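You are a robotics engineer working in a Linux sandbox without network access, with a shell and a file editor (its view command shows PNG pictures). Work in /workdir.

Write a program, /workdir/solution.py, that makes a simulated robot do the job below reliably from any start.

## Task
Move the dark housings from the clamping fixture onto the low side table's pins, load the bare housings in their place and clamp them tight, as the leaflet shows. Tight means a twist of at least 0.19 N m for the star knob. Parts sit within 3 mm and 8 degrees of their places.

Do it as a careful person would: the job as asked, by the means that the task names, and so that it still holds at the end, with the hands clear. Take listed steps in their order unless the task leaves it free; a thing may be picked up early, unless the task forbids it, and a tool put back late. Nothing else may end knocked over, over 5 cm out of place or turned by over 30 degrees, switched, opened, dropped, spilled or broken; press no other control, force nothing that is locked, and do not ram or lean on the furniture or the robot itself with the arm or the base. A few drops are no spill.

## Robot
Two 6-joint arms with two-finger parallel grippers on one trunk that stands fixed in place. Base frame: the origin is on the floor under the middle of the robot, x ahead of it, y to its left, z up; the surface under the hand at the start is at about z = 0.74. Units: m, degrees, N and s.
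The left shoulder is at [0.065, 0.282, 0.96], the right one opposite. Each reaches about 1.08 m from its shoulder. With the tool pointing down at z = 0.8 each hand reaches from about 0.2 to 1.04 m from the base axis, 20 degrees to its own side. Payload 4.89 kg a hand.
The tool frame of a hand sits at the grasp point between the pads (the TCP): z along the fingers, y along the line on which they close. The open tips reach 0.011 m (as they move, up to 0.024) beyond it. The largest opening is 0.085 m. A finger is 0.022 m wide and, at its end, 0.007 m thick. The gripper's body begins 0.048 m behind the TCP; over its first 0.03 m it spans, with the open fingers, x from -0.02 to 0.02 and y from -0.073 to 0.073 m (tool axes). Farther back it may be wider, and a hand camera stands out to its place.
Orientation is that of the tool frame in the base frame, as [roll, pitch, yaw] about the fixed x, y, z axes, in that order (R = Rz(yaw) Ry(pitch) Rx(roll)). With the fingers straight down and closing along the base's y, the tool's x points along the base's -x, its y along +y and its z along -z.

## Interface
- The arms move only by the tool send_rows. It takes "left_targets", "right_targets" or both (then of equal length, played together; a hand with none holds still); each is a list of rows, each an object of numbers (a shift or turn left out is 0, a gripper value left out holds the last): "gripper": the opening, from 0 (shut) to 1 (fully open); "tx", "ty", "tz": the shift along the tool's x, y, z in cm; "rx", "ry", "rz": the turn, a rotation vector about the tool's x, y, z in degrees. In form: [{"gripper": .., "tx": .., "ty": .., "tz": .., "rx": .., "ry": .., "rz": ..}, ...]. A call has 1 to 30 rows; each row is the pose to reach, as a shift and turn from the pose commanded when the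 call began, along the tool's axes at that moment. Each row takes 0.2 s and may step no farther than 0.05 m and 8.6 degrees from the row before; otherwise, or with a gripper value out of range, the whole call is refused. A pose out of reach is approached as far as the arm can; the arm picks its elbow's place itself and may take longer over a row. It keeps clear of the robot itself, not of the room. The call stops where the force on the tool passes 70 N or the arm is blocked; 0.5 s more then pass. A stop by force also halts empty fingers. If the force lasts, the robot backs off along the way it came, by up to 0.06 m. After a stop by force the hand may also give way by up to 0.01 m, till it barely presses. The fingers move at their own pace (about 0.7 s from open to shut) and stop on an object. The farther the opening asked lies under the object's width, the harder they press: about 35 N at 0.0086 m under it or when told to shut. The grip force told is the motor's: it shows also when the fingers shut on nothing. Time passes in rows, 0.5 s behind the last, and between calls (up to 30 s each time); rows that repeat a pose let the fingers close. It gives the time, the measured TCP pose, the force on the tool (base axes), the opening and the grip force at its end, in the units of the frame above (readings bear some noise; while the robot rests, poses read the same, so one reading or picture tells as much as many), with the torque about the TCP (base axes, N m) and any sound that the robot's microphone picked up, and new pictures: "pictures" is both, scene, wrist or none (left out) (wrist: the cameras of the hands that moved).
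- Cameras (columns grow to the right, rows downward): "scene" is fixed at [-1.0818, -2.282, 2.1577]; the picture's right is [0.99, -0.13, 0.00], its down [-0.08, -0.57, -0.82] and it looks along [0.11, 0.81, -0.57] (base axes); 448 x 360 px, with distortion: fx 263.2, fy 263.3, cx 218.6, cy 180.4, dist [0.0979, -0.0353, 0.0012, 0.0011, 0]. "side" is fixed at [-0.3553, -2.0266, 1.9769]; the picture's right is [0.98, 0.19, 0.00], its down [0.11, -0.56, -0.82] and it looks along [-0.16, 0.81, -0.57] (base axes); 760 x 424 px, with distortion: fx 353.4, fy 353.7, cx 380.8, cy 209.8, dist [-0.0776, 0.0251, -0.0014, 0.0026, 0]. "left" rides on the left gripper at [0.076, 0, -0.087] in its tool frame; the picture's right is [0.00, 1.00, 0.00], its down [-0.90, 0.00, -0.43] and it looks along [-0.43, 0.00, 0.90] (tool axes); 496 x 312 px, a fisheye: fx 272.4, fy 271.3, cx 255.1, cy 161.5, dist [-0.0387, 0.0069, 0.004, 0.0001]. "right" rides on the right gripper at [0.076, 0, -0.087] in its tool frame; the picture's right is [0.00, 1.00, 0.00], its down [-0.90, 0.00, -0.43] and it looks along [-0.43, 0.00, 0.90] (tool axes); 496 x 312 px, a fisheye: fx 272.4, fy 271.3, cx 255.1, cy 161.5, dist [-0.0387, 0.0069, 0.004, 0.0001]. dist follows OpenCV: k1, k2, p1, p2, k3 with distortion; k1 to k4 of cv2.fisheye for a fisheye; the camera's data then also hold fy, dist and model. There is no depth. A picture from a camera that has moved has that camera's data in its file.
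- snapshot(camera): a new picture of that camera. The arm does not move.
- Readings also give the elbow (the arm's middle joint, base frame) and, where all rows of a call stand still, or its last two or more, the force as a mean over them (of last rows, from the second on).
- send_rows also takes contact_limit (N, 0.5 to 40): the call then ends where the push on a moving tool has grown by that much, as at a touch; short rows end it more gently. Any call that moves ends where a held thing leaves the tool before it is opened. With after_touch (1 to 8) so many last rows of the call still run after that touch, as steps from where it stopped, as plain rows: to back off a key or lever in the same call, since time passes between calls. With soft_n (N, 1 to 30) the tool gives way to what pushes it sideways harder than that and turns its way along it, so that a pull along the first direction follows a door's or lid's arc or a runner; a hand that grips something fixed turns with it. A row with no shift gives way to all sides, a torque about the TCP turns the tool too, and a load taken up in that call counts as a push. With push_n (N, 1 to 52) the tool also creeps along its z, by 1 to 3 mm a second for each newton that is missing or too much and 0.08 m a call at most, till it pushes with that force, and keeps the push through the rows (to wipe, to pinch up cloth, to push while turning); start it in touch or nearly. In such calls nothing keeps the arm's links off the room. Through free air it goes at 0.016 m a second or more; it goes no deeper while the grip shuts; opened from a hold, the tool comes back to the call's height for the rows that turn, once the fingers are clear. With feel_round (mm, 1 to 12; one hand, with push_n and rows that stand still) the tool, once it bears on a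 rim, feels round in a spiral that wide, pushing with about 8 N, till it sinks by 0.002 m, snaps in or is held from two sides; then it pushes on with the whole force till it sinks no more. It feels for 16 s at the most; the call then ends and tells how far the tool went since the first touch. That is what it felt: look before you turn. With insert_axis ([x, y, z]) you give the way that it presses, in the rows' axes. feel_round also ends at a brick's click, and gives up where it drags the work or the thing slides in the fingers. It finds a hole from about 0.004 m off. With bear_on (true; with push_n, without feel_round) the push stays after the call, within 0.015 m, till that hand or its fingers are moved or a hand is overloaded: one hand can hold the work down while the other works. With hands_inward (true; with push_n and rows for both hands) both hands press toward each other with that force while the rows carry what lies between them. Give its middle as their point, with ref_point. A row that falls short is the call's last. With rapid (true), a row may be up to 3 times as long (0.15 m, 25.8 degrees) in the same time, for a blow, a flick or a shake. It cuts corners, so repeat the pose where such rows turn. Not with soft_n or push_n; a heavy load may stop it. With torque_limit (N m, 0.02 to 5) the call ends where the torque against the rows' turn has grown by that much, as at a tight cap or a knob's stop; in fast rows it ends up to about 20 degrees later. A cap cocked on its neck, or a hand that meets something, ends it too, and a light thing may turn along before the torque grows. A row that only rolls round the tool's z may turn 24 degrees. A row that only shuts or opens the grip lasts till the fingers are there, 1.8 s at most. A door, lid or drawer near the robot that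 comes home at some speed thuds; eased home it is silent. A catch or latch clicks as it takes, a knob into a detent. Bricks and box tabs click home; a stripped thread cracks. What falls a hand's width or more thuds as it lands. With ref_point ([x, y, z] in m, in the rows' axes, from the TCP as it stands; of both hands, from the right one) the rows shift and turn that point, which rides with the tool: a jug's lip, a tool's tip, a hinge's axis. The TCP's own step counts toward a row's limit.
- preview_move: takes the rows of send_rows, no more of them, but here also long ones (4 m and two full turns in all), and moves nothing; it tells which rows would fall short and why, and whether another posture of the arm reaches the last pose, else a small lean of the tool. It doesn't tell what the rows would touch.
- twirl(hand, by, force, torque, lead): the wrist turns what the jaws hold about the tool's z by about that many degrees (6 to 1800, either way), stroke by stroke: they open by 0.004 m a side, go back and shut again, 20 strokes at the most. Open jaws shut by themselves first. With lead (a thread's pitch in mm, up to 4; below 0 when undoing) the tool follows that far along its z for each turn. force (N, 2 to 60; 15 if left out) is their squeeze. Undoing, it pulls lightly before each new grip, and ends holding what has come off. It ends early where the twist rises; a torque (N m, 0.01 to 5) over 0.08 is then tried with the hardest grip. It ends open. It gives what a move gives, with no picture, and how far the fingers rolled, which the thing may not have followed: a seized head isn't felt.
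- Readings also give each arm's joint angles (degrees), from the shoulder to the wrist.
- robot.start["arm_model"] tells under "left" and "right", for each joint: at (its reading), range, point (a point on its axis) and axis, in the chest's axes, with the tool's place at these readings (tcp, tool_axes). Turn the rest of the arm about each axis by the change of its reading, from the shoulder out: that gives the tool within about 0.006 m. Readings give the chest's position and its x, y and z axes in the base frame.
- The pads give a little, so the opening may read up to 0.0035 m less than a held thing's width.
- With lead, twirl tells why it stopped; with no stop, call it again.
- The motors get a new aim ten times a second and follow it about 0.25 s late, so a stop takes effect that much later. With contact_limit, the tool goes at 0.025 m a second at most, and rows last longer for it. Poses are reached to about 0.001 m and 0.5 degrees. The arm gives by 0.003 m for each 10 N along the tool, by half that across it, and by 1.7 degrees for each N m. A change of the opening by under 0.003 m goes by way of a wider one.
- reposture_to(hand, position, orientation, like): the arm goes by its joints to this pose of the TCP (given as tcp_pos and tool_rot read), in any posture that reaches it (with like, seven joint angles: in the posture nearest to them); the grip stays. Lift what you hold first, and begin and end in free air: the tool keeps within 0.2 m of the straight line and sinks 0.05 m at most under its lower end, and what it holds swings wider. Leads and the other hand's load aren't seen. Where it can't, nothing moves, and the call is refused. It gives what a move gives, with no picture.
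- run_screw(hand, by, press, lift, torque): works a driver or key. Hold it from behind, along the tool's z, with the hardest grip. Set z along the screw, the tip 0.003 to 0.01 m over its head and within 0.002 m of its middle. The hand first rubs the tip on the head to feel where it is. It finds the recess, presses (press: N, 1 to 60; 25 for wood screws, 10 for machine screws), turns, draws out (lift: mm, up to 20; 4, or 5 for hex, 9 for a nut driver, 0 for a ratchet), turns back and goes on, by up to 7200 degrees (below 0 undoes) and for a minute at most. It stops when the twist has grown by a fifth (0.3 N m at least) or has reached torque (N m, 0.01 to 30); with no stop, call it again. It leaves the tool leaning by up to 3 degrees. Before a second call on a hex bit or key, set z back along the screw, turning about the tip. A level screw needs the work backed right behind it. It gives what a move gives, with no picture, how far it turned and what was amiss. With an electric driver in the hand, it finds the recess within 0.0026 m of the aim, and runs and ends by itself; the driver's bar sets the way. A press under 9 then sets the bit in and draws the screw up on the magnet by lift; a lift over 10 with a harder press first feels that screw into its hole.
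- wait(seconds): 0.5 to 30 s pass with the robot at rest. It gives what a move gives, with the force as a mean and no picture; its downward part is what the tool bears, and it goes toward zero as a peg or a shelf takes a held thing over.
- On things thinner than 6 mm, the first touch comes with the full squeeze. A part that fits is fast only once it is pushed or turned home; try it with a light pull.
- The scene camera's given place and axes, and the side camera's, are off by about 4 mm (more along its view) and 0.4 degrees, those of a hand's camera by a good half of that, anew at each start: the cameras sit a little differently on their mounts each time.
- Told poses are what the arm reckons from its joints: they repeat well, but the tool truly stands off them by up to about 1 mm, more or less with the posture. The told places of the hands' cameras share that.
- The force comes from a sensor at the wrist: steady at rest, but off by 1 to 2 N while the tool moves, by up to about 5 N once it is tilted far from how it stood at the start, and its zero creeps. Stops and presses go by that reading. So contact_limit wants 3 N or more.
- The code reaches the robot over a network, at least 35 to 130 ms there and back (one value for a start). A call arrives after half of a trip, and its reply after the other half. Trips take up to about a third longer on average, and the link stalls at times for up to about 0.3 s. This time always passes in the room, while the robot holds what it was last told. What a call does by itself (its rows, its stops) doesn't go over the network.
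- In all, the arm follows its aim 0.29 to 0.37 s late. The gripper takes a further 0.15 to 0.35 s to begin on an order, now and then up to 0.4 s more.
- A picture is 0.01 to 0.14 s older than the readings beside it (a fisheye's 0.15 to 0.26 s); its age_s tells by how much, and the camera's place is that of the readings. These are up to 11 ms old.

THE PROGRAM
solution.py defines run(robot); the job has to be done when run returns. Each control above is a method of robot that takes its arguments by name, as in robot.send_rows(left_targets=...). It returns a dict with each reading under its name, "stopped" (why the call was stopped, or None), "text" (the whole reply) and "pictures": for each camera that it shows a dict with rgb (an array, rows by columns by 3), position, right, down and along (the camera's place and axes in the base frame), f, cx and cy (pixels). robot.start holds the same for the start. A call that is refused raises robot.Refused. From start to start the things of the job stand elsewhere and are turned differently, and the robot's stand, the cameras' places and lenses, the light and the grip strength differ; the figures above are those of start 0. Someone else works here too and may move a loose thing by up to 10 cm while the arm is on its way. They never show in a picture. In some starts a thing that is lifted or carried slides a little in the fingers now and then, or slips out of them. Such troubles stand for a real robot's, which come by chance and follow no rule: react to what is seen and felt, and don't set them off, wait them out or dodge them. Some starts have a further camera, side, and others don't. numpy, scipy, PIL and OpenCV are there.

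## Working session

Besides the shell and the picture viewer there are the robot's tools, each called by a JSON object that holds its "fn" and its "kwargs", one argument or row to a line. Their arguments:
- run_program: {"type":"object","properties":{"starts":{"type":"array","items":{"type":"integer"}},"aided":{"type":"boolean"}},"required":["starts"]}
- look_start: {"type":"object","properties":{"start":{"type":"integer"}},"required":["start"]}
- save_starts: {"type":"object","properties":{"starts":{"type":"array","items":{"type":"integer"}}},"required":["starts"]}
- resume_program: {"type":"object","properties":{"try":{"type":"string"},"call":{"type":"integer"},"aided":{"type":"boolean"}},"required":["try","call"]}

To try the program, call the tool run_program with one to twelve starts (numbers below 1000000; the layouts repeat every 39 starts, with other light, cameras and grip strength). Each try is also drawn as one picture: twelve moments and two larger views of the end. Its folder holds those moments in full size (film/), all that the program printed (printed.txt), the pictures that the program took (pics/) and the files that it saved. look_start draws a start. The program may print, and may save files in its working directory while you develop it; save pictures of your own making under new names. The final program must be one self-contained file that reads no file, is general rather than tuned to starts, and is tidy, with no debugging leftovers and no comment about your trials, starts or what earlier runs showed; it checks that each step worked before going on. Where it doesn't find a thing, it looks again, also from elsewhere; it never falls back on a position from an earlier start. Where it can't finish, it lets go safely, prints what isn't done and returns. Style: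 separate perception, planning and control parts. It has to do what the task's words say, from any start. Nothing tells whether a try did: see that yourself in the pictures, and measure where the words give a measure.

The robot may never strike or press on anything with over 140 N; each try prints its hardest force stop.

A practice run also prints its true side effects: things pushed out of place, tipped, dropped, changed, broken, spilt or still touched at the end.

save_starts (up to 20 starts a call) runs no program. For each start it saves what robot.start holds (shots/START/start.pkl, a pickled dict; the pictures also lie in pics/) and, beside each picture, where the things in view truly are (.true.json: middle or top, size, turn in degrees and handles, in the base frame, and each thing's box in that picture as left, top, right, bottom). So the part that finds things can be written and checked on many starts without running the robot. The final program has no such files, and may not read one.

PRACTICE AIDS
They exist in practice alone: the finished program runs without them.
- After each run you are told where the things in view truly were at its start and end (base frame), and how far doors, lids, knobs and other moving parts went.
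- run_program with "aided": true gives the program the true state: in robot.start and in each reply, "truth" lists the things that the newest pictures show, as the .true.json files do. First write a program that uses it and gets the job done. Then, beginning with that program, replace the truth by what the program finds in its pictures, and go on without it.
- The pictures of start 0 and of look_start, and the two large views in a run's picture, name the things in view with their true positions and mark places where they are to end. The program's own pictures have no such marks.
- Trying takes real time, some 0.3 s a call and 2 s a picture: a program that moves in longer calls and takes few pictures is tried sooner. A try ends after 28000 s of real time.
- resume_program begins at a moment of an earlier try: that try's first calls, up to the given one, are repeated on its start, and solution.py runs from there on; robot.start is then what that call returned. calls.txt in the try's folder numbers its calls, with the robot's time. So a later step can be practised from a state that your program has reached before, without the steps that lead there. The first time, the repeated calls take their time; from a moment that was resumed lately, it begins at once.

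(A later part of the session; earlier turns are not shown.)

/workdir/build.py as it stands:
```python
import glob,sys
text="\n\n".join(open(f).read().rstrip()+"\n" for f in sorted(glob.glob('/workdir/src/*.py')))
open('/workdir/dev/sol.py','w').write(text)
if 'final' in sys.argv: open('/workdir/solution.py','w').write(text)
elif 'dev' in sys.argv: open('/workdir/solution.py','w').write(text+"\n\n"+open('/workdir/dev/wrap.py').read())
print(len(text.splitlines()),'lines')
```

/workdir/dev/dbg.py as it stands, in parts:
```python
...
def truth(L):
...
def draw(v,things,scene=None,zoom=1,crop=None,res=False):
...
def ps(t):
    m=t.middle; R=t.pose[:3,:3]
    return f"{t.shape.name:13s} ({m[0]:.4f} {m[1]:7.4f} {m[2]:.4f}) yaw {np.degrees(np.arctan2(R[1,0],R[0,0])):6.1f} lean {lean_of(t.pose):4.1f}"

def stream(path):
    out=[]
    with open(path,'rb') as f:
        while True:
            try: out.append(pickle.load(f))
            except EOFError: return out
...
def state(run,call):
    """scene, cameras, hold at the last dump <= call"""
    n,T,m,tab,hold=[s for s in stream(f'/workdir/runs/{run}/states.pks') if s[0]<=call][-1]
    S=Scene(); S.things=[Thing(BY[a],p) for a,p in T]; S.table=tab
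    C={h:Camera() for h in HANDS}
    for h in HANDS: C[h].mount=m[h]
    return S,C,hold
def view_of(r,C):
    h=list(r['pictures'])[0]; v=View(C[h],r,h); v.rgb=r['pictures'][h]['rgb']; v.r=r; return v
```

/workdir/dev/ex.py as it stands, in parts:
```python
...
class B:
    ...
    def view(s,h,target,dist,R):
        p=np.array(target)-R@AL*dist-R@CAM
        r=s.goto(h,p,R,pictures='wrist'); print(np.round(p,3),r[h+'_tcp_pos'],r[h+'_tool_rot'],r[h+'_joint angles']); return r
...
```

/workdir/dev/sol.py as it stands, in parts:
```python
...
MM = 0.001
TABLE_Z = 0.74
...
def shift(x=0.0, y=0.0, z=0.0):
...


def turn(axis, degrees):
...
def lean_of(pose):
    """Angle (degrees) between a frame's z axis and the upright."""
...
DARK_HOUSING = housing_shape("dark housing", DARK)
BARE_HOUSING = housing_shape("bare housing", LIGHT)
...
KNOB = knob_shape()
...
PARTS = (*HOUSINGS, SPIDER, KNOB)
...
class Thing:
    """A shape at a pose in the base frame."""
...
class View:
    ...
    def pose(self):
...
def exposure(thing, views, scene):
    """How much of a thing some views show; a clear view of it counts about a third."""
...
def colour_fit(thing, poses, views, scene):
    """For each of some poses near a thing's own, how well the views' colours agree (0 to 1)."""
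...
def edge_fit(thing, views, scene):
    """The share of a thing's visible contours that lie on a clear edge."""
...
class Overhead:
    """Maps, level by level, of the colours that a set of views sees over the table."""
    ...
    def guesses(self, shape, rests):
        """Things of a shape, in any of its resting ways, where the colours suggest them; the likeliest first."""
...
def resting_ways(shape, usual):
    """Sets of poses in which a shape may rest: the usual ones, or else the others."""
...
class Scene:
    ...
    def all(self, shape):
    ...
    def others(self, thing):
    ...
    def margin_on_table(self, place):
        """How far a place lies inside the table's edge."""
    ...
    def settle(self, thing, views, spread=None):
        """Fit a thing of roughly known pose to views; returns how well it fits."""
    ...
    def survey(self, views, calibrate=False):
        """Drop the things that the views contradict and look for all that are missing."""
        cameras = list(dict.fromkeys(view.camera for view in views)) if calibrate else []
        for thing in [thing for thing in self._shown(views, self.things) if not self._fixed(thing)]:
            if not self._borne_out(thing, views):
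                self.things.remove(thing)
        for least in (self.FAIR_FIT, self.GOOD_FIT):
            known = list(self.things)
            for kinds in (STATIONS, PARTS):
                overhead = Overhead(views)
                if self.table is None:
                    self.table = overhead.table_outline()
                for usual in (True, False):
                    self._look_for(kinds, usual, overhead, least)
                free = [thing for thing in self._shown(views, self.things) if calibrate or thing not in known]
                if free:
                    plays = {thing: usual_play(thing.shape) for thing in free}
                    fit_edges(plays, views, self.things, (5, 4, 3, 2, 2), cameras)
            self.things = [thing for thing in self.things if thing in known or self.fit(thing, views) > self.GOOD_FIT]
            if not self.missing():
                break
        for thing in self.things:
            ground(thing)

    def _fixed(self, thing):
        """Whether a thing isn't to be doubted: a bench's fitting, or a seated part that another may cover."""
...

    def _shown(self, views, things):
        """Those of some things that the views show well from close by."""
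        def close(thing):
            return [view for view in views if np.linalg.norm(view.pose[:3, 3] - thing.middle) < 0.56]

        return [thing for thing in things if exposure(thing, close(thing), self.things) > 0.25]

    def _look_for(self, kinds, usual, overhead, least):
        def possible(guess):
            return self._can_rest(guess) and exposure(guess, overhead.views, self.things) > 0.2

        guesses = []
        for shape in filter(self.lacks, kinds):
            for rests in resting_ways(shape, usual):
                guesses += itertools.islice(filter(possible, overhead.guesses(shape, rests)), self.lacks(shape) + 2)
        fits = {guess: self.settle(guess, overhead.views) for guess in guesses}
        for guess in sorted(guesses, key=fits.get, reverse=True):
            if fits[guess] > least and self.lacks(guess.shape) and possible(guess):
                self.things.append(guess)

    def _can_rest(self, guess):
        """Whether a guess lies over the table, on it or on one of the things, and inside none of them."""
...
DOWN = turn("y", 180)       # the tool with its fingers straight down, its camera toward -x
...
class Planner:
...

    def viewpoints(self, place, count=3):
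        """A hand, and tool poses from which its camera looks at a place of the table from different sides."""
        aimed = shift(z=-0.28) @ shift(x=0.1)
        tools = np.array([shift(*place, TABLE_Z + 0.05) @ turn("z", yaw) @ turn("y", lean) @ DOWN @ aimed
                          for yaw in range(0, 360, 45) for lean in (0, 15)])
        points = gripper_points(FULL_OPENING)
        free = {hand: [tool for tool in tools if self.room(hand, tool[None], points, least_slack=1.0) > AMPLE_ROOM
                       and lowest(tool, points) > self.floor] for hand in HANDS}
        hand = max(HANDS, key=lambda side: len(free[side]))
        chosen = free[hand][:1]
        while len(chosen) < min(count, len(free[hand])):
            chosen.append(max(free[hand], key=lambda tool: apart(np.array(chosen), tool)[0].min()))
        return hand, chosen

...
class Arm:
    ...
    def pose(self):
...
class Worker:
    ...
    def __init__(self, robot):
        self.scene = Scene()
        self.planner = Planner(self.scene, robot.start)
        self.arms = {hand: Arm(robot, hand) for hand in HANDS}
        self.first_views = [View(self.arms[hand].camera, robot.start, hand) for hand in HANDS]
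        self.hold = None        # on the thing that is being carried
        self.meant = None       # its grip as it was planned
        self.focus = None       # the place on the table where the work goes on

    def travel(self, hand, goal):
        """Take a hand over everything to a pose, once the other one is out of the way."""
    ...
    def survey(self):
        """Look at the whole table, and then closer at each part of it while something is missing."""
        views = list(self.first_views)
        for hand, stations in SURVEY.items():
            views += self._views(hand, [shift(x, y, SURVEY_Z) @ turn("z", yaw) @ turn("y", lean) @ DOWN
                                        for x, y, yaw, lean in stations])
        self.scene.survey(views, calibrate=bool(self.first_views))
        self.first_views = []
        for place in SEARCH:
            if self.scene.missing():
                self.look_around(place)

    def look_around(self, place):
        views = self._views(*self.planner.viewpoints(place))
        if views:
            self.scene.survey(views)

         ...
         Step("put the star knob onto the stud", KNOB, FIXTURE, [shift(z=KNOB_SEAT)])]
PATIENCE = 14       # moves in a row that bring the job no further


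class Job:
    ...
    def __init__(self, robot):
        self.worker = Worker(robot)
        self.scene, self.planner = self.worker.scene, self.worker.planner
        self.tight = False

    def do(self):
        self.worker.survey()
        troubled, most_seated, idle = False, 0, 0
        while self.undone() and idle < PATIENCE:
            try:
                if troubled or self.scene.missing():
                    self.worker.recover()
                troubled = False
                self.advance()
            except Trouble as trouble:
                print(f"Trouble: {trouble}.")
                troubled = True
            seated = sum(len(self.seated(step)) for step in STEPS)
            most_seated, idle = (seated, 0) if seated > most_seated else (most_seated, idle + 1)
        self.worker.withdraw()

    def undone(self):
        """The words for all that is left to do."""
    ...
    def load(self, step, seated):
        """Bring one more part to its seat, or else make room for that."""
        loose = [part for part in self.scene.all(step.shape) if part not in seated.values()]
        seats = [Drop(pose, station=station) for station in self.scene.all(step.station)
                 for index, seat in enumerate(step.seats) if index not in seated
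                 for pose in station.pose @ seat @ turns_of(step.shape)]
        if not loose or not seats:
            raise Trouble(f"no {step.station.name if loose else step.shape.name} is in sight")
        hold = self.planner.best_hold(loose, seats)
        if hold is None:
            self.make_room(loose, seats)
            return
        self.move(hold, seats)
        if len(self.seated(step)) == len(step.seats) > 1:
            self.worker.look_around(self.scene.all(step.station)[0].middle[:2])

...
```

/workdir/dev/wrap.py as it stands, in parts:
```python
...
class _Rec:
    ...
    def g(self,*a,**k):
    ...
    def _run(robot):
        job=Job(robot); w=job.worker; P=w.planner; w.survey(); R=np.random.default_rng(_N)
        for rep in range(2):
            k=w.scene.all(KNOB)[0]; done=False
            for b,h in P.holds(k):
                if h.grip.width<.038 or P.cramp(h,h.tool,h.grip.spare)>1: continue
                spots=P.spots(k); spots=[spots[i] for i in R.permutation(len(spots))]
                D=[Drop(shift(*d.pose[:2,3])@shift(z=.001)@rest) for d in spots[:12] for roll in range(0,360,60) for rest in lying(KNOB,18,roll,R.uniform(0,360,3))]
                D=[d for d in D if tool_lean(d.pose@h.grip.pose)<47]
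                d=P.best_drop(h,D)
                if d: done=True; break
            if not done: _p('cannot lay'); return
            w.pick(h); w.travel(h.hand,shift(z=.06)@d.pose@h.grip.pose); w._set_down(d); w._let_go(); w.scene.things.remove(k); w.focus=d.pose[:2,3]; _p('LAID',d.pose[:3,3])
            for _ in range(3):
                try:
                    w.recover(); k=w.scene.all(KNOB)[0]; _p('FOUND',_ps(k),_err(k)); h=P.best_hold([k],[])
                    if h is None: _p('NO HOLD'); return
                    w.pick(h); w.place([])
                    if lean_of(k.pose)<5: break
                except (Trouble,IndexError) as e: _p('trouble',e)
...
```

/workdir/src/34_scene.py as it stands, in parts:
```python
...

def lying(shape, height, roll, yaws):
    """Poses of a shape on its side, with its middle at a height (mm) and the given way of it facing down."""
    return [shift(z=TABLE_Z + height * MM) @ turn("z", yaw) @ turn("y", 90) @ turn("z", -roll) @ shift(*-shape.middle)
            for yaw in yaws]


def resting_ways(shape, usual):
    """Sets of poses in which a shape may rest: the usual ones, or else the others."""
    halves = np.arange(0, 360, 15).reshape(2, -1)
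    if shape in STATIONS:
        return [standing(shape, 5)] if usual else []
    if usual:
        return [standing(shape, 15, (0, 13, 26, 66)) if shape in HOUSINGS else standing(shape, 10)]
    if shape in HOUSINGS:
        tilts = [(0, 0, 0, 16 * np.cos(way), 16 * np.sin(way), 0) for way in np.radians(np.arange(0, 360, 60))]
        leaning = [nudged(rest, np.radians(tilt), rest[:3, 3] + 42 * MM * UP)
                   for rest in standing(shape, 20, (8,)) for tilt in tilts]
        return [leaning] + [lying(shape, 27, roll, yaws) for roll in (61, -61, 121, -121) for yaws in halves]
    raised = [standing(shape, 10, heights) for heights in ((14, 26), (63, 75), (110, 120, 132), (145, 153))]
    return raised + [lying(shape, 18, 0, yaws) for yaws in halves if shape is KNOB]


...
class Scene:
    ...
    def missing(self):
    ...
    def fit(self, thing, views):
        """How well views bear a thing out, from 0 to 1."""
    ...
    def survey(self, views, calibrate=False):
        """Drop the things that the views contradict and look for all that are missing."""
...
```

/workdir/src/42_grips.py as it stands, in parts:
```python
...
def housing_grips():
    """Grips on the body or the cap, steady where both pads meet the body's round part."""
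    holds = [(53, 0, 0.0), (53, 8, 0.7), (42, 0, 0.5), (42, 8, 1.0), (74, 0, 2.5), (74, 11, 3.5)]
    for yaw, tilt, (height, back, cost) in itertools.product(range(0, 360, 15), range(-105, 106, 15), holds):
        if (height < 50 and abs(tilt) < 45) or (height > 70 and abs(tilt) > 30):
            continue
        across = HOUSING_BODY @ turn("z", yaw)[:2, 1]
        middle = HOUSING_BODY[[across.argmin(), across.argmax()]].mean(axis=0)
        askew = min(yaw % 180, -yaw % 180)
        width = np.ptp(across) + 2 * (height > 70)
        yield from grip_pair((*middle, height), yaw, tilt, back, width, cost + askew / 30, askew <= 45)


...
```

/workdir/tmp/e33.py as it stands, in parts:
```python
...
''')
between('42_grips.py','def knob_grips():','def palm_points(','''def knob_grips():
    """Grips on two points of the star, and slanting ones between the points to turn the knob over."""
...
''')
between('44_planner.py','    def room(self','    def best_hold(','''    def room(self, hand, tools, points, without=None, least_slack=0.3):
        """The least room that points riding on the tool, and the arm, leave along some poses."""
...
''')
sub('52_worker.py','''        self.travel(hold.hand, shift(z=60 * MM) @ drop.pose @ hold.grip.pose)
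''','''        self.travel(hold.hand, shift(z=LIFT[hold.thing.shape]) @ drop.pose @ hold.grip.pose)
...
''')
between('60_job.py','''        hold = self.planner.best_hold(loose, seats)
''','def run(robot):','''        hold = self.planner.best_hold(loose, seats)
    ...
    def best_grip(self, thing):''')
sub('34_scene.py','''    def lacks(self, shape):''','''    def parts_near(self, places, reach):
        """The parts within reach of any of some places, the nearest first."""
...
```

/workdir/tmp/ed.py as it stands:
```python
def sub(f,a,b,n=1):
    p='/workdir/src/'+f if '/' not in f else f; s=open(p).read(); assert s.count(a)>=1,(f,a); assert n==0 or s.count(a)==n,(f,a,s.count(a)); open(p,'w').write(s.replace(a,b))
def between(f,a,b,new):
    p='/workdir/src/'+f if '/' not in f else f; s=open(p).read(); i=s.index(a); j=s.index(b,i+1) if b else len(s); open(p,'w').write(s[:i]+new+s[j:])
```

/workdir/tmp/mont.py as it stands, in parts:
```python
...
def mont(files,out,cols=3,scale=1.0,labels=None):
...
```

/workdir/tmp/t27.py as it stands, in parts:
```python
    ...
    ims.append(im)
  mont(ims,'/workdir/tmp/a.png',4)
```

```bash
cd /workdir; cat > tmp/t29.py <<'E'
# t29.py RUN.. : for every look-around that shows a tilted housing (truth), remove it from the state and search it again
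import sys,re,glob,os; sys.path+=['/workdir/dev']
from dbg import *
MAX=int(os.environ.get('MAX',4))
for run in [os.path.basename(p) for a in sys.argv[1:] for p in sorted(glob.glob('/workdir/runs/'+a))]:
  L=stream(f'/workdir/runs/{run}/log.pks'); D=open(f'/workdir/runs/{run}/dev.txt').read().splitlines(); seen=[]; base=None
  for line in D:
    m=re.match(r'\[(\d+) \d+s\] LOOKED \[(.*?)\]',line)
    if not m: continue
    n=int(m[1]); f=np.array(m[2].split(),float)
    idx=[i for i in range(max(0,n-16),n) if L[i]['pictures']][-3:]; T=truth([L[i] for i in idx])
    lost=[x for x in T if 'housing' in x['name'] and x['tilt']>25 and np.linalg.norm(f-x['centre'][:2])<.25]
    if not lost: continue
    x=min(lost,key=lambda x:np.linalg.norm(f-x['centre'][:2])); key=(tuple(f),tuple(x['centre']))
    if key in seen or sum(k[1]==key[1] for k in seen)>=MAX: continue
    seen.append(key)
    S,C,hold=state(run,n); V=[view_of(L[i],C) for i in idx]
    sh=DARK_HOUSING if 'dark' in x['name'] else BARE_HOUSING
    AT=truth(L[max(0,n-60):n+60])
    S.things=[t for t in S.things if not(t.shape is sh and (np.linalg.norm(t.middle-x['centre'])<.04 or not any(np.linalg.norm(t.middle-y['centre'])<.01 for y in AT) and t.pose[2,3]<.76))]
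    for t in S.things:
        if t.shape in PARTS and t.pose[2,3]>.76 and lean_of(t.pose)<3: t.seated=True
    old=list(S.things); t0=time.time(); S.survey(V); out=[]
    for t in S.things:
        if t in old: continue
        c=[y for y in T if t.shape.name in y['name']]; y=min(c,key=lambda y:np.linalg.norm(t.middle-y['centre'])) if c else None
        R=t.pose[:3,:3]
        out.append(f"{t.shape.name[:4]} fit {S.fit(t,V):.2f} "+(f"d {np.linalg.norm(t.middle-y['centre'])*1e3:.0f} lean {lean_of(t.pose):.0f}/{y['tilt']}" if y else 'PHANTOM'))
    print(run[9:],n,f,x['name'][6:10],x['centre'],x['tilt'],f'{time.time()-t0:.0f}s ->',out,'MISSING' if S.missing() else '',[m.name for m in S.missing()] or '',flush=True)
E
export OMP_NUM_THREADS=1 OPENBLAS_NUM_THREADS=1; python3 tmp/t29.py 023_start5038 023_start2039
python3 - <<'E'
import sys; sys.path.insert(0,'tmp')
from ed import *
sub('42_grips.py','cost + askew / 30','cost + askew / 12')
sub('34_scene.py','''def lying(shape, height, roll, yaws):
    """Poses of a shape on its side, with its middle at a height (mm) and the given way of it facing down."""
    return [shift(z=TABLE_Z + height * MM) @ turn("z", yaw) @ turn("y", 90) @ turn("z", -roll) @ shift(*-shape.middle)
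            for yaw in yaws]
''','''def lying(shape, heights, roll, yaws):
    """Poses of a shape on its side, with its middle at heights (mm) and the given way of it facing down."""
    return [shift(z=TABLE_Z + height * MM) @ turn("z", yaw) @ turn("y", 90) @ turn("z", -roll) @ shift(*-shape.middle)
            for height in heights for yaw in yaws]
''')
sub('34_scene.py','lying(shape, 27, roll, yaws)','lying(shape, (27, 47, 95), roll, yaws)')
sub('34_scene.py','lying(shape, 18, 0, yaws)','lying(shape, (18, 36, 82), 0, yaws)')
sub('/workdir/dev/wrap.py','lying(KNOB,18,','lying(KNOB,[18],')
E
python3 build.py; python3 tmp/t29.py 023_start5038 023_start2039
```

```text
5038 98 [ 0.62 -0.24] dark [0.522, -0.157, 0.789] 90 4s -> [] MISSING ['dark housing']
5038 140 [ 0.5  -0.25] dark [0.522, -0.157, 0.789] 90 5s -> [] MISSING ['dark housing']
5038 221 [ 0.55 -0.33] dark [0.522, -0.157, 0.789] 90 5s -> [] MISSING ['dark housing']
2039 244 [ 0.53 -0.19] bare [0.555, -0.212, 0.789] 102 0s -> []  
2039 296 [ 0.5  -0.25] bare [0.555, -0.212, 0.789] 102 10s -> [] MISSING ['bare housing']
2039 326 [ 0.8  -0.25] bare [0.555, -0.212, 0.789] 102 9s -> [] MISSING ['bare housing']
1941 lines
5038 98 [ 0.62 -0.24] dark [0.522, -0.157, 0.789] 90 4s -> ['dark fit 0.57 d 2 lean 90/90']  
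5038 140 [ 0.5  -0.25] dark [0.522, -0.157, 0.789] 90 4s -> ['dark fit 0.59 d 2 lean 90/90']  
5038 221 [ 0.55 -0.33] dark [0.522, -0.157, 0.789] 90 5s -> ['dark fit 0.60 d 2 lean 90/90']  
2039 244 [ 0.53 -0.19] bare [0.555, -0.212, 0.789] 102 0s -> []  
2039 296 [ 0.5  -0.25] bare [0.555, -0.212, 0.789] 102 13s -> [] MISSING ['bare housing']
2039 326 [ 0.8  -0.25] bare [0.555, -0.212, 0.789] 102 13s -> [] MISSING ['bare housing']
```

```bash
cd /workdir; cat > tmp/t30.py <<'E'
import sys,re; sys.path+=['/workdir/dev']
from dbg import *
run='023_start2039'; L=stream(f'/workdir/runs/{run}/log.pks'); ims=[]
for n in (244,296,326):
    S,C,hold=state(run,n); idx=[i for i in range(n-16,n) if L[i]['pictures']][-3:]; V=[view_of(L[i],C) for i in idx]
    ph=[t for t in S.all(BARE_HOUSING) if not t.pose[2,3]>.76 or lean_of(t.pose)>5]
    for t in ph: print('phantom',ps(t),S.fit(t,V),exposure(t,V,S.things),S.margin_on_table(t.middle)); ims+=[draw(v,[t],S.things,zoom=2,crop=(t.middle,110)) for v in V]; S.things.remove(t)
    x=[x for x in truth([L[i] for i in idx]) if x['tilt']>40 and 'bare' in x['name']][0]
    if n==244: print(x)
    best=[]
    for yaw in range(0,360,20):
      for roll in (61,-61,121,-121):
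        t=Thing(BARE_HOUSING,shift(*x['centre'][:2])@lying(BARE_HOUSING,[49],roll,[yaw])[0])
        if abs(((yaw-270)+90)%180-90)>45: continue
        best.append((S.settle(t,V),yaw,roll,t))
    best.sort(key=lambda e:-e[0])
    for f,yaw,roll,t in best[:4]: print(n,round(f,2),yaw,roll,ps(t),'col',colour_fit(t,t.pose[None],V,S.things)[0].round(2),'edge',round(edge_fit(t,V,S.things),2),'exp',exposure(t,V,S.things).round(2),S._can_rest(t))
    t=best[0][3]; ims+=[draw(v,[t],S.things,zoom=2,crop=(t.middle,110)) for v in V]
    O=Overhead(V)
    for rests in resting_ways(BARE_HOUSING,False):
        print('  ',[(np.round(g.middle,2).tolist(),round(np.degrees(np.arctan2(g.pose[1,2],g.pose[0,2])))) for g in itertools.islice(filter(S._can_rest,O.guesses(BARE_HOUSING,rests)),3)])
mont(ims,'/workdir/tmp/a.png',6)
E
python3 tmp/t30.py
```

```text
phantom bare housing  (0.7741 -0.8827 0.7779) yaw -118.3 lean 99.4 0.406608750583765 0.2572748718988512 0.0022663474082946777
{'name': 'small bare housing', 'centre': [0.555, -0.212, 0.789], 'size': [0.094, 0.056, 0.084], 'yaw': 79.0, 'tilt': 102, 'foot_top_z': [0.727, 0.851]}
244 0.16 120 61 bare housing  (0.5474 -0.1862 0.7987) yaw   25.9 lean 120.5 col 0.96 edge 0.17 exp 0.62 True
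244 0.16 300 61 bare housing  (0.5618 -0.1989 0.7844) yaw -158.2 lean 79.9 col 0.97 edge 0.17 exp 0.55 True
244 0.16 280 121 bare housing  (0.5603 -0.2062 0.7800) yaw    5.2 lean 81.2 col 0.92 edge 0.19 exp 0.58 True
244 0.16 280 -121 bare housing  (0.5664 -0.2066 0.7801) yaw   13.2 lean 69.9 col 0.88 edge 0.2 exp 0.59 True
   [([0.54, -0.19, 0.79], 150), ([0.57, -0.31, 0.79], 150), ([0.53, -0.25, 0.79], -30)]
   [([0.98, -0.1, 0.84], 120), ([0.51, -0.56, 0.77], 75), ([0.54, -0.51, 0.79], 15)]
   [([0.8, -0.25, 0.84], -105), ([0.96, -0.13, 0.84], -150), ([0.51, -0.55, 0.77], -75)]
   [([0.98, -0.1, 0.84], 120), ([0.24, -0.25, 0.77], 90), ([0.51, -0.58, 0.77], 90)]
   [([0.54, -0.19, 0.79], -165), ([0.79, -0.25, 0.84], -90), ([1.0, -0.29, 0.77], -120)]
   [([0.57, -0.18, 0.79], 75), ([0.82, -0.21, 0.84], 45), ([0.51, -0.57, 0.77], 90)]
   [([0.54, -0.18, 0.79], 180), ([0.8, -0.24, 0.84], -75), ([1.0, -0.29, 0.77], -120)]
   [([0.51, -0.56, 0.77], 90), ([0.54, -0.51, 0.79], 15)]
   [([0.81, -0.42, 0.84], -90), ([0.96, -0.12, 0.84], -150), ([0.51, -0.58, 0.77], -90)]
296 0.16 60 -61 bare housing  (0.5494 -0.1954 0.8006) yaw  133.8 lean 108.4 col 0.94 edge 0.18 exp 0.58 True
296 0.15 280 121 bare housing  (0.5669 -0.2011 0.7794) yaw   -0.8 lean 84.7 col 0.91 edge 0.18 exp 0.54 True
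296 0.15 300 -121 bare housing  (0.5663 -0.2029 0.7826) yaw   12.4 lean 76.8 col 0.88 edge 0.19 exp 0.64 True
296 0.15 260 61 bare housing  (0.5585 -0.2121 0.7911) yaw   -8.9 lean 93.1 col 0.88 edge 0.19 exp 0.61 True
   [([0.57, -0.18, 0.79], -90), ([0.52, -0.21, 0.79], -30), ([0.53, -0.17, 0.79], -90)]
   [([0.54, -0.54, 0.79], 0), ([0.54, -0.6, 0.77], 0), ([0.7, -0.63, 0.77], 90)]
   [([0.98, -0.14, 0.79], -15), ([0.54, -0.58, 0.79], -15), ([0.22, -0.41, 0.77], -105)]
   [([0.53, -0.19, 0.79], 75), ([1.01, -0.1, 0.77], 105), ([0.54, -0.54, 0.79], 0)]
   [([0.54, -0.57, 0.79], -15), ([0.54, -0.6, 0.77], -15)]
   [([1.01, -0.1, 0.77], 105), ([0.54, -0.59, 0.77], 0), ([0.22, -0.39, 0.77], 120)]
   [([0.54, -0.19, 0.79], 180), ([0.54, -0.6, 0.77], -15)]
   [([1.01, -0.1, 0.77], 120), ([0.54, -0.6, 0.77], 0), ([0.51, -0.54, 0.77], 90)]
   [([0.22, -0.32, 0.77], -90), ([0.22, -0.26, 0.77], -90)]
326 0.22 60 121 bare housing  (0.5553 -0.2009 0.7932) yaw  -25.8 lean 108.1 col 0.93 edge 0.25 exp 0.32 True
326 0.22 100 -61 bare housing  (0.5610 -0.1875 0.7944) yaw -129.9 lean 124.0 col 0.96 edge 0.23 exp 0.35 True
326 0.2 100 61 bare housing  (0.5675 -0.1889 0.7991) yaw   20.8 lean 126.4 col 0.94 edge 0.23 exp 0.37 True
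326 0.19 100 121 bare housing  (0.5636 -0.1883 0.7987) yaw   43.9 lean 126.8 col 0.9 edge 0.23 exp 0.36 True
   [([0.61, -0.34, 0.79], 90), ([0.59, -0.17, 0.79], -90), ([0.64, -0.25, 0.79], -90)]
   [([0.57, -0.17, 0.79], 165), ([0.95, -0.61, 0.77], 0), ([0.98, -0.61, 0.77], 30)]
   [([0.58, -0.17, 0.79], 180), ([0.94, -0.62, 0.77], -45), ([0.49, -0.57, 0.77], -75)]
   [([0.57, -0.17, 0.79], 60), ([0.63, -0.25, 0.84], 75), ([0.92, -0.62, 0.77], 165)]
   [([0.56, -0.2, 0.79], -150), ([0.59, -0.19, 0.79], -75), ([0.6, -0.26, 0.84], -90)]
   [([0.6, -0.24, 0.84], 105), ([0.63, -0.25, 0.84], 75), ([0.52, -0.53, 0.77], 30)]
   [([0.57, -0.19, 0.79], -165), ([0.95, -0.61, 0.77], -45), ([0.49, -0.55, 0.77], -90)]
   [([0.57, -0.18, 0.79], 75), ([0.95, -0.61, 0.77], 0), ([0.98, -0.61, 0.77], 30)]
   [([0.95, -0.62, 0.77], -30), ([0.5, -0.56, 0.77], -75), ([0.43, -0.52, 0.77], -15)]
```

View /workdir/tmp/a.png

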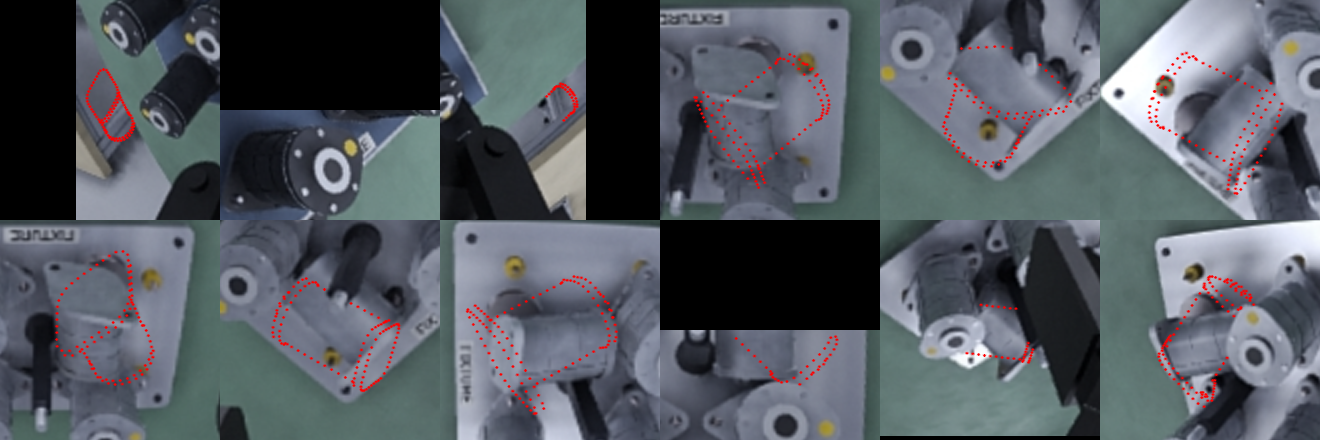

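```bash
cd /workdir; python3 - <<'E'
import sys; sys.path.insert(0,'tmp')
from ed import *
between('34_scene.py','    def _shown(self, views, things):','    def _look_for','''    def _shows(self, views, thing):
        """Whether some views show a thing well from close by."""
        close = [view for view in views if np.linalg.norm(view.pose[:3, 3] - thing.middle) < 0.56]
        return exposure(thing, close, self.things) > 0.23

''')
sub('34_scene.py','''        for thing in [thing for thing in self._shown(views, self.things) if not self._fixed(thing)]:''',
'''        for thing in [thing for thing in self.things if self._shows(views, thing) and not self._fixed(thing)]:''')
sub('34_scene.py','''                free = [thing for thing in self._shown(views, self.things) if calibrate or thing not in known]
''','''                free = [thing for thing in self.things if calibrate or thing not in known]
''')
sub('34_scene.py','''return self._can_rest(guess) and exposure(guess, overhead.views, self.things) > 0.2''','''return self._can_rest(guess) and self._shows(overhead.views, guess)''')
sub('44_planner.py','''    def viewpoints(self, place, count=3):
        """A hand, and tool poses from which its camera looks at a place of the table from different sides."""''','''    def viewpoints(self, place, attempt, count=3):
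        """A hand, and tool poses from which it sees a place from different sides; each attempt gets others."""''')
sub('44_planner.py','''@ turn("z", yaw) @ turn("y", lean) @ DOWN @ aimed
                          for yaw in range(0, 360, 45) for lean in (0, 15)])''','''@ turn("z", yaw) @ turn("y", lean) @ DOWN @ aimed
                          for yaw in np.arange(0, 360, 45) + 70 * attempt for lean in (0, 15)])''')
sub('52_worker.py','''        self.focus = None       # the place on the table where the work goes on
''','''        self.focus = None       # the place on the table where the work goes on
        self.misses = 0         # surveys that left something missing
''')
sub('52_worker.py','''                self.look_around(place)

''','''                self.look_around(place)
        self.misses += bool(self.scene.missing())

''')
sub('52_worker.py','self.planner.viewpoints(place)','self.planner.viewpoints(place, self.misses)')
sub('60_job.py','''PATIENCE = 14       # moves in a row that bring the job no further
''','''PATIENCE = 14       # moves in a row that bring the job no further
VAIN_SEARCH = 3     # how many moves more a search counts for that doesn't find what is needed
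''')
sub('60_job.py','''        self.tight = False

    def do(self):''','''        self.tight = False
        self.idle = 0

    def do(self):''')
sub('60_job.py','''        troubled, most_seated, idle = False, 0, 0
        while self.undone() and idle < PATIENCE:''','''        troubled, most_seated = False, 0
        while self.undone() and self.idle < PATIENCE:''')
sub('60_job.py','most_seated, idle = (seated, 0) if seated > most_seated else (most_seated, idle + 1)','most_seated, self.idle = (seated, 0) if seated > most_seated else (most_seated, self.idle + 1)')
sub('60_job.py','''        if not loose or not seats:
''','''        if not loose or not seats:
            self.idle += VAIN_SEARCH
''')
E
grep -n "_shown" tmp/*.py dev/*.py | grep -v sol.py; time bash tmp/all4.sh | cut -c1-200
```

```text
1944 lines
22 23.6s n=13 final min (0.48, 'dark housing') bias [ 0.8 -0.1 -0. ]  []
24 20.2s n=13 final min (0.49, 'bare housing') bias [ 1.3  0.1 -0.1]  []
4 19.6s n=13 final min (0.4, 'bare housing') bias [ 0.6  0.6 -0.1]  []
5 33.1s n=13 final min (0.42, 'dark housing') bias [0.1 1.2 0. ] dark housing d=2.3 dyaw=-1 lean=94/91 fit=0.49 []
1017 9.3s n=13 final min (0.48, 'dark housing') bias [ 1.2 -1.2 -0.1]  []
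1021 12.6s n=13 final min (0.46, 'dark housing') bias [-0.   1.2 -0. ]  []
1022 15.8s n=13 final min (0.44, 'dark housing') bias [ 0.9  0.3 -0.1]  []
1029 15.0s n=13 final min (0.41, 'bare housing') bias [1.  0.6 0. ]  []
1033 16.8s n=13 final min (0.47, 'bare housing') bias [0.9 0.6 0. ]  []
1035 15.2s n=13 final min (0.4, 'dark housing') bias [ 0.6 -0.9 -0. ]  []
1037 28.8s n=13 final min (0.41, 'dark housing') bias [-0.5  0.9  0.1]  []
1044 15.8s n=13 final min (0.48, 'dark housing') bias [-1.1  0.9 -0. ]  []
1030 12.4s n=13 final min (0.45, 'bare housing') bias [-1.5  1.2 -0.1]  []
1015 10.4s n=13 final min (0.41, 'dark housing') bias [-1.  -0.7 -0.1]  []
1016 21.9s n=13 final min (0.45, 'dark housing') bias [ 0.3 -0.3 -0.3]  []
1048 10.4s n=13 final min (0.42, 'dark housing') bias [ 0.1 -0.9 -0.1]  []
real	2m39.152s
user	4m56.082s
sys	0m1.351s
```

```bash
cd /workdir; export OMP_NUM_THREADS=1 OPENBLAS_NUM_THREADS=1; (python3 tmp/t9.py 1015 1016 1017 1021 1022 1029 1030 1033 1035 1037 1044 1048 22 24 4 5 > tmp/o1 2>&1 & python3 tmp/t23.py '023_start2036' '023_start2037' '023_start2038' '023_start503[578]' '022_start40[34][0126]' > tmp/o2 2>&1; wait); cut -c1-220 tmp/o1; cut -c1-220 tmp/o2
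```

```text
1015 10 moves 10s
1016 10 moves 11s
    dark housing  (0.6346 -0.3352 0.7944) yaw  -29.9 lean 11.5 right yaw-30 tilt15 z85 sp22 lean8->15 cost 9.5 seat aside 0  4.5s
1017 11 moves 6s
    bare housing  (0.9491  0.0198 0.7820) yaw  104.5 lean  0.0 right yaw135 tilt30 z60 sp22 lean30->30 cost 10.2 seat aside 0  1.3s
    spider        (0.8561  0.1795 0.7500) yaw    5.7 lean  0.0 left yaw-90 tilt0 z24 sp22 lean0->0 cost 7.7 RELAY  (0.6800  0.0600 0.7500) yaw  -30.0 lean  0.0 aside 0  0.2s
1021 10 moves 10s
1022 11 moves 8s
    dark housing  (0.4660 -0.0974 0.7662) yaw  107.7 lean 90.9 left yaw60 tilt45 z59 sp11 lean46->45 cost 20.8 RELAY  (0.4100 -0.1800 0.7820) yaw  150.0 lean  0.0 aside 0  1.3s
1029 13 moves 8s
    dark housing  (0.8177 -0.3455 0.7673) yaw   88.0 lean 92.8 right yaw-60 tilt75 z55 sp22 lean19->19 cost 26.3 RELAY  (0.4700 -0.4200 0.7673) yaw  148.0 lean 92.8 aside 0  1.3s
    dark housing  (0.4700 -0.4200 0.7673) yaw  148.0 lean 92.8 right yaw-60 tilt45 z48 sp22 lean48->45 cost 17.1 RELAY  (0.4700 -0.4200 0.7820) yaw  120.0 lean  0.0 aside 0  0.3s
    bare housing  (0.9501  0.0161 0.7820) yaw  -65.0 lean  0.0 left yaw-15 tilt30 z84 sp22 lean30->30 cost 9.8 seat aside 12  1.9s
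    spider        (0.8175  0.1885 0.7500) yaw    8.4 lean  0.0 left yaw-90 tilt0 z24 sp22 lean0->0 cost 7.6 RELAY  (0.6800  0.0600 0.7500) yaw    0.0 lean  0.0 aside 0  0.3s
1030 10 moves 6s
1033 11 moves 7s
    dark housing  (0.5204 -0.3091 0.7668) yaw  -78.4 lean 91.2 right yaw120 tilt75 z44 sp22 lean16->75 cost 20.0 RELAY  (0.4700 -0.3300 0.7820) yaw  150.0 lean  0.0 aside 0  1.0s
1035 9 moves 6s
    dark housing  (0.7820 -0.3690 0.7820) yaw  -92.4 lean  0.0 right yaw-45 tilt0 z53 sp22 lean0->0 cost 5.1 seat aside 0  1.4s
    STUCK dark housing ['dark housing  (0.4745 -0.1228 0.7665) yaw   73.7 lean 91.4']
1037 14 moves 9s
    dark housing  (0.8772 -0.5065 0.7820) yaw  119.7 lean  0.0 right yaw-150 tilt0 z53 sp11 lean0->0 cost 7.0 seat aside 0  1.8s
    dark housing  (0.5700 -0.3971 0.7666) yaw   87.6 lean 90.9 right yaw-120 tilt60 z46 sp22 lean31->60 cost 18.7 RELAY  (0.5000 -0.3900 0.7820) yaw   30.0 lean  0.0 aside 0  0.8s
    dark housing  (0.8709 -0.3633 0.7672) yaw  -89.7 lean 92.6 right yaw60 tilt90 z42 sp22 lean3->3 cost 26.8 RELAY  (0.5000 -0.3600 0.7672) yaw  -59.7 lean 92.6 aside 0  1.0s
    dark housing  (0.5000 -0.3600 0.7672) yaw  -59.7 lean 92.6 right yaw60 tilt45 z48 sp22 lean48->45 cost 17.8 RELAY  (0.5000 -0.3600 0.7820) yaw    0.0 lean  0.0 aside 0  0.5s
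    spider        (0.8360  0.2043 0.7500) yaw   54.4 lean  0.0 left yaw180 tilt0 z24 sp22 lean0->0 cost 7.7 RELAY  (0.6800  0.0600 0.7500) yaw   30.0 lean  0.0 aside 0  0.3s
1044 11 moves 7s
    dark housing  (0.4755 -0.2961 0.7671) yaw  117.3 lean 90.9 right yaw-120 tilt75 z44 sp22 lean16->75 cost 22.5 RELAY  (0.4100 -0.2700 0.7820) yaw   30.0 lean  0.0 aside 0  1.9s
1048 10 moves 6s
22 13 moves 10s
    dark housing  (0.4516 -0.4759 0.7820) yaw   93.1 lean  0.0 right yaw45 tilt0 z53 sp22 lean0->0 cost 4.2 seat aside 0  1.4s
    dark housing  (0.4186 -0.3078 0.7664) yaw   89.1 lean 91.2 left yaw-120 tilt75 z44 sp22 lean16->75 cost 22.9 RELAY  (0.3800  0.1800 0.7820) yaw  150.0 lean  0.0 aside 0  1.8s
    dark housing  (0.7376 -0.3682 0.7664) yaw   92.8 lean 91.3 right yaw-60 tilt75 z44 sp22 lean16->16 cost 26.8 RELAY  (0.4400 -0.0300 0.7664) yaw  122.8 lean 91.3 aside 0  1.0s
    dark housing  (0.4400 -0.0300 0.7664) yaw  122.8 lean 91.3 right yaw-60 tilt45 z48 sp22 lean46->45 cost 17.2 RELAY  (0.4400 -0.0300 0.7820) yaw    0.0 lean  0.0 aside 0  0.4s
24 12 moves 6s
    dark housing  (0.4200 -0.3908 0.7662) yaw  -49.5 lean 90.7 right yaw105 tilt75 z44 sp22 lean18->75 cost 21.9 RELAY  (0.3800 -0.6600 0.7820) yaw  150.0 lean  0.0 aside 0  1.4s
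    dark housing  (0.4211 -0.2686 0.7663) yaw  -54.9 lean 90.8 left yaw120 tilt75 z44 sp22 lean18->75 cost 21.0 RELAY  (0.4100  0.1200 0.7820) yaw  -60.0 lean  0.0 aside 0  0.9s
4 12 moves 9s
    bare housing  (0.9952  0.0195 0.7820) yaw  -56.1 lean  0.0 left yaw15 tilt30 z53 sp22 lean30->30 cost 11.9 RELAY  (0.7100  0.0000 0.7820) yaw    0.0 lean  0.0 aside 0  0.7s
    spider        (0.8095  0.2102 0.7500) yaw   59.7 lean  0.0 left yaw-90 tilt0 z24 sp22 lean0->0 cost 7.6 RELAY  (0.6800  0.0600 0.7500) yaw   60.0 lean  0.0 aside 0  0.3s
5 12 moves 8s
    dark housing  (0.4504 -0.4162 0.7820) yaw   98.4 lean  0.0 right yaw-135 tilt0 z53 sp22 lean0->0 cost 4.0 seat aside 0  1.3s
    dark housing  (0.7236 -0.2055 0.7677) yaw  -95.0 lean 93.6 right yaw60 tilt90 z42 sp22 lean4->4 cost 27.1 RELAY  (0.3800  0.1200 0.7677) yaw  -95.0 lean 93.6 aside 0  1.0s
    dark housing  (0.3800  0.1200 0.7677) yaw  -95.0 lean 93.6 right yaw60 tilt45 z48 sp22 lean49->45 cost 17.2 RELAY  (0.3800  0.1200 0.7820) yaw   30.0 lean  0.0 aside 0  0.4s
2036 68 81 1s dark housing -> ['dark housing fit 0.46 ex 0.87 d 0 dyaw -0 lean 0/0'] missing [] 
2036 320 335 0s spider -> ['spider fit 0.77 ex 1.38 d 1 dyaw 0 lean 0/0'] missing [] 
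2036 379 391 0s star knob -> ['star knob fit 0.80 ex 1.08 d 1 dyaw 0 lean 178/180'] missing [] 
2037 203 217 4s bare housing -> ['bare housing fit 0.34 ex 0.45 d 3 dyaw -1 lean 93/91'] missing [] 
2037 342 353 1s spider -> ['spider fit 0.80 ex 1.37 d 2 dyaw -0 lean 0/0'] missing [] 
2037 393 405 3s star knob -> ['star knob fit 0.54 ex 0.89 d 1 dyaw 3 lean 10/17'] missing [] 
2038 231 245 7s bare housing -> ['bare housing fit 0.48 ex 0.61 d 1 dyaw -0 lean 91/91'] missing [] 
2038 345 358 0s spider -> ['spider fit 0.76 ex 1.38 d 1 dyaw -1 lean 0/0'] missing [] 
5035 298 312 1s spider -> ['spider fit 0.65 ex 1.28 d 0 dyaw -1 lean 1/0'] missing [] 
5035 335 358 0s star knob -> ['star knob fit 0.74 ex 1.14 d 1 dyaw 1 lean 0/0'] missing [] 
5037 272 284 1s spider -> ['spider fit 0.67 ex 1.28 d 1 dyaw 0 lean 0/0'] missing [] 
5037 298 310 1s star knob -> ['star knob fit 0.71 ex 1.14 d 2 dyaw 1 lean 0/0'] missing [] 
5037 337 349 1s star knob -> ['star knob fit 0.71 ex 1.10 d 2 dyaw 2 lean 0/0'] missing [] 
5038 86 98 3s dark housing -> ['dark housing fit 0.57 ex 0.53 d 2 dyaw 0 lean 90/90'] missing [] 
022_start4032 338 no hold
4032 412 423 1s star knob -> ['star knob fit 0.72 ex 1.16 d 1 dyaw -1 lean 0/0'] missing [] 
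4036 290 302 0s spider -> ['spider fit 0.76 ex 1.37 d 1 dyaw 0 lean 0/0'] missing [] 
4040 383 395 1s spider -> ['spider fit 0.82 ex 1.14 d 1 dyaw 0 lean 12/12'] missing [] 
4041 91 103 4s dark housing -> ['dark housing fit 0.34 ex 0.47 d 3 dyaw 1 lean 93/91'] missing [] 
4041 175 187 4s dark housing -> ['dark housing fit 0.39 ex 0.56 d 2 dyaw -1 lean 92/91'] missing [] 
4041 201 210 3s dark housing -> ['dark housing fit 0.28 ex 0.44 d 3 dyaw 3 lean 88/91'] missing [] 
4041 439 451 1s spider -> ['spider fit 0.79 ex 1.40 d 1 dyaw -0 lean 0/0'] missing [] 
4041 487 499 0s star knob -> ['star knob fit 0.60 ex 1.08 d 2 dyaw -1 lean 177/180'] missing [] 
4041 515 527 0s star knob -> ['star knob fit 0.68 ex 1.13 d 1 dyaw -0 lean 179/180'] missing [] 
```

```bash
cd /workdir; sed -i 's/^PATIENCE=7 if.*$/PATIENCE=10/' dev/wrap.py; python3 build.py dev; rm -rf src_bak7; cp -r src src_bak7
```

```text
1944 lines
```

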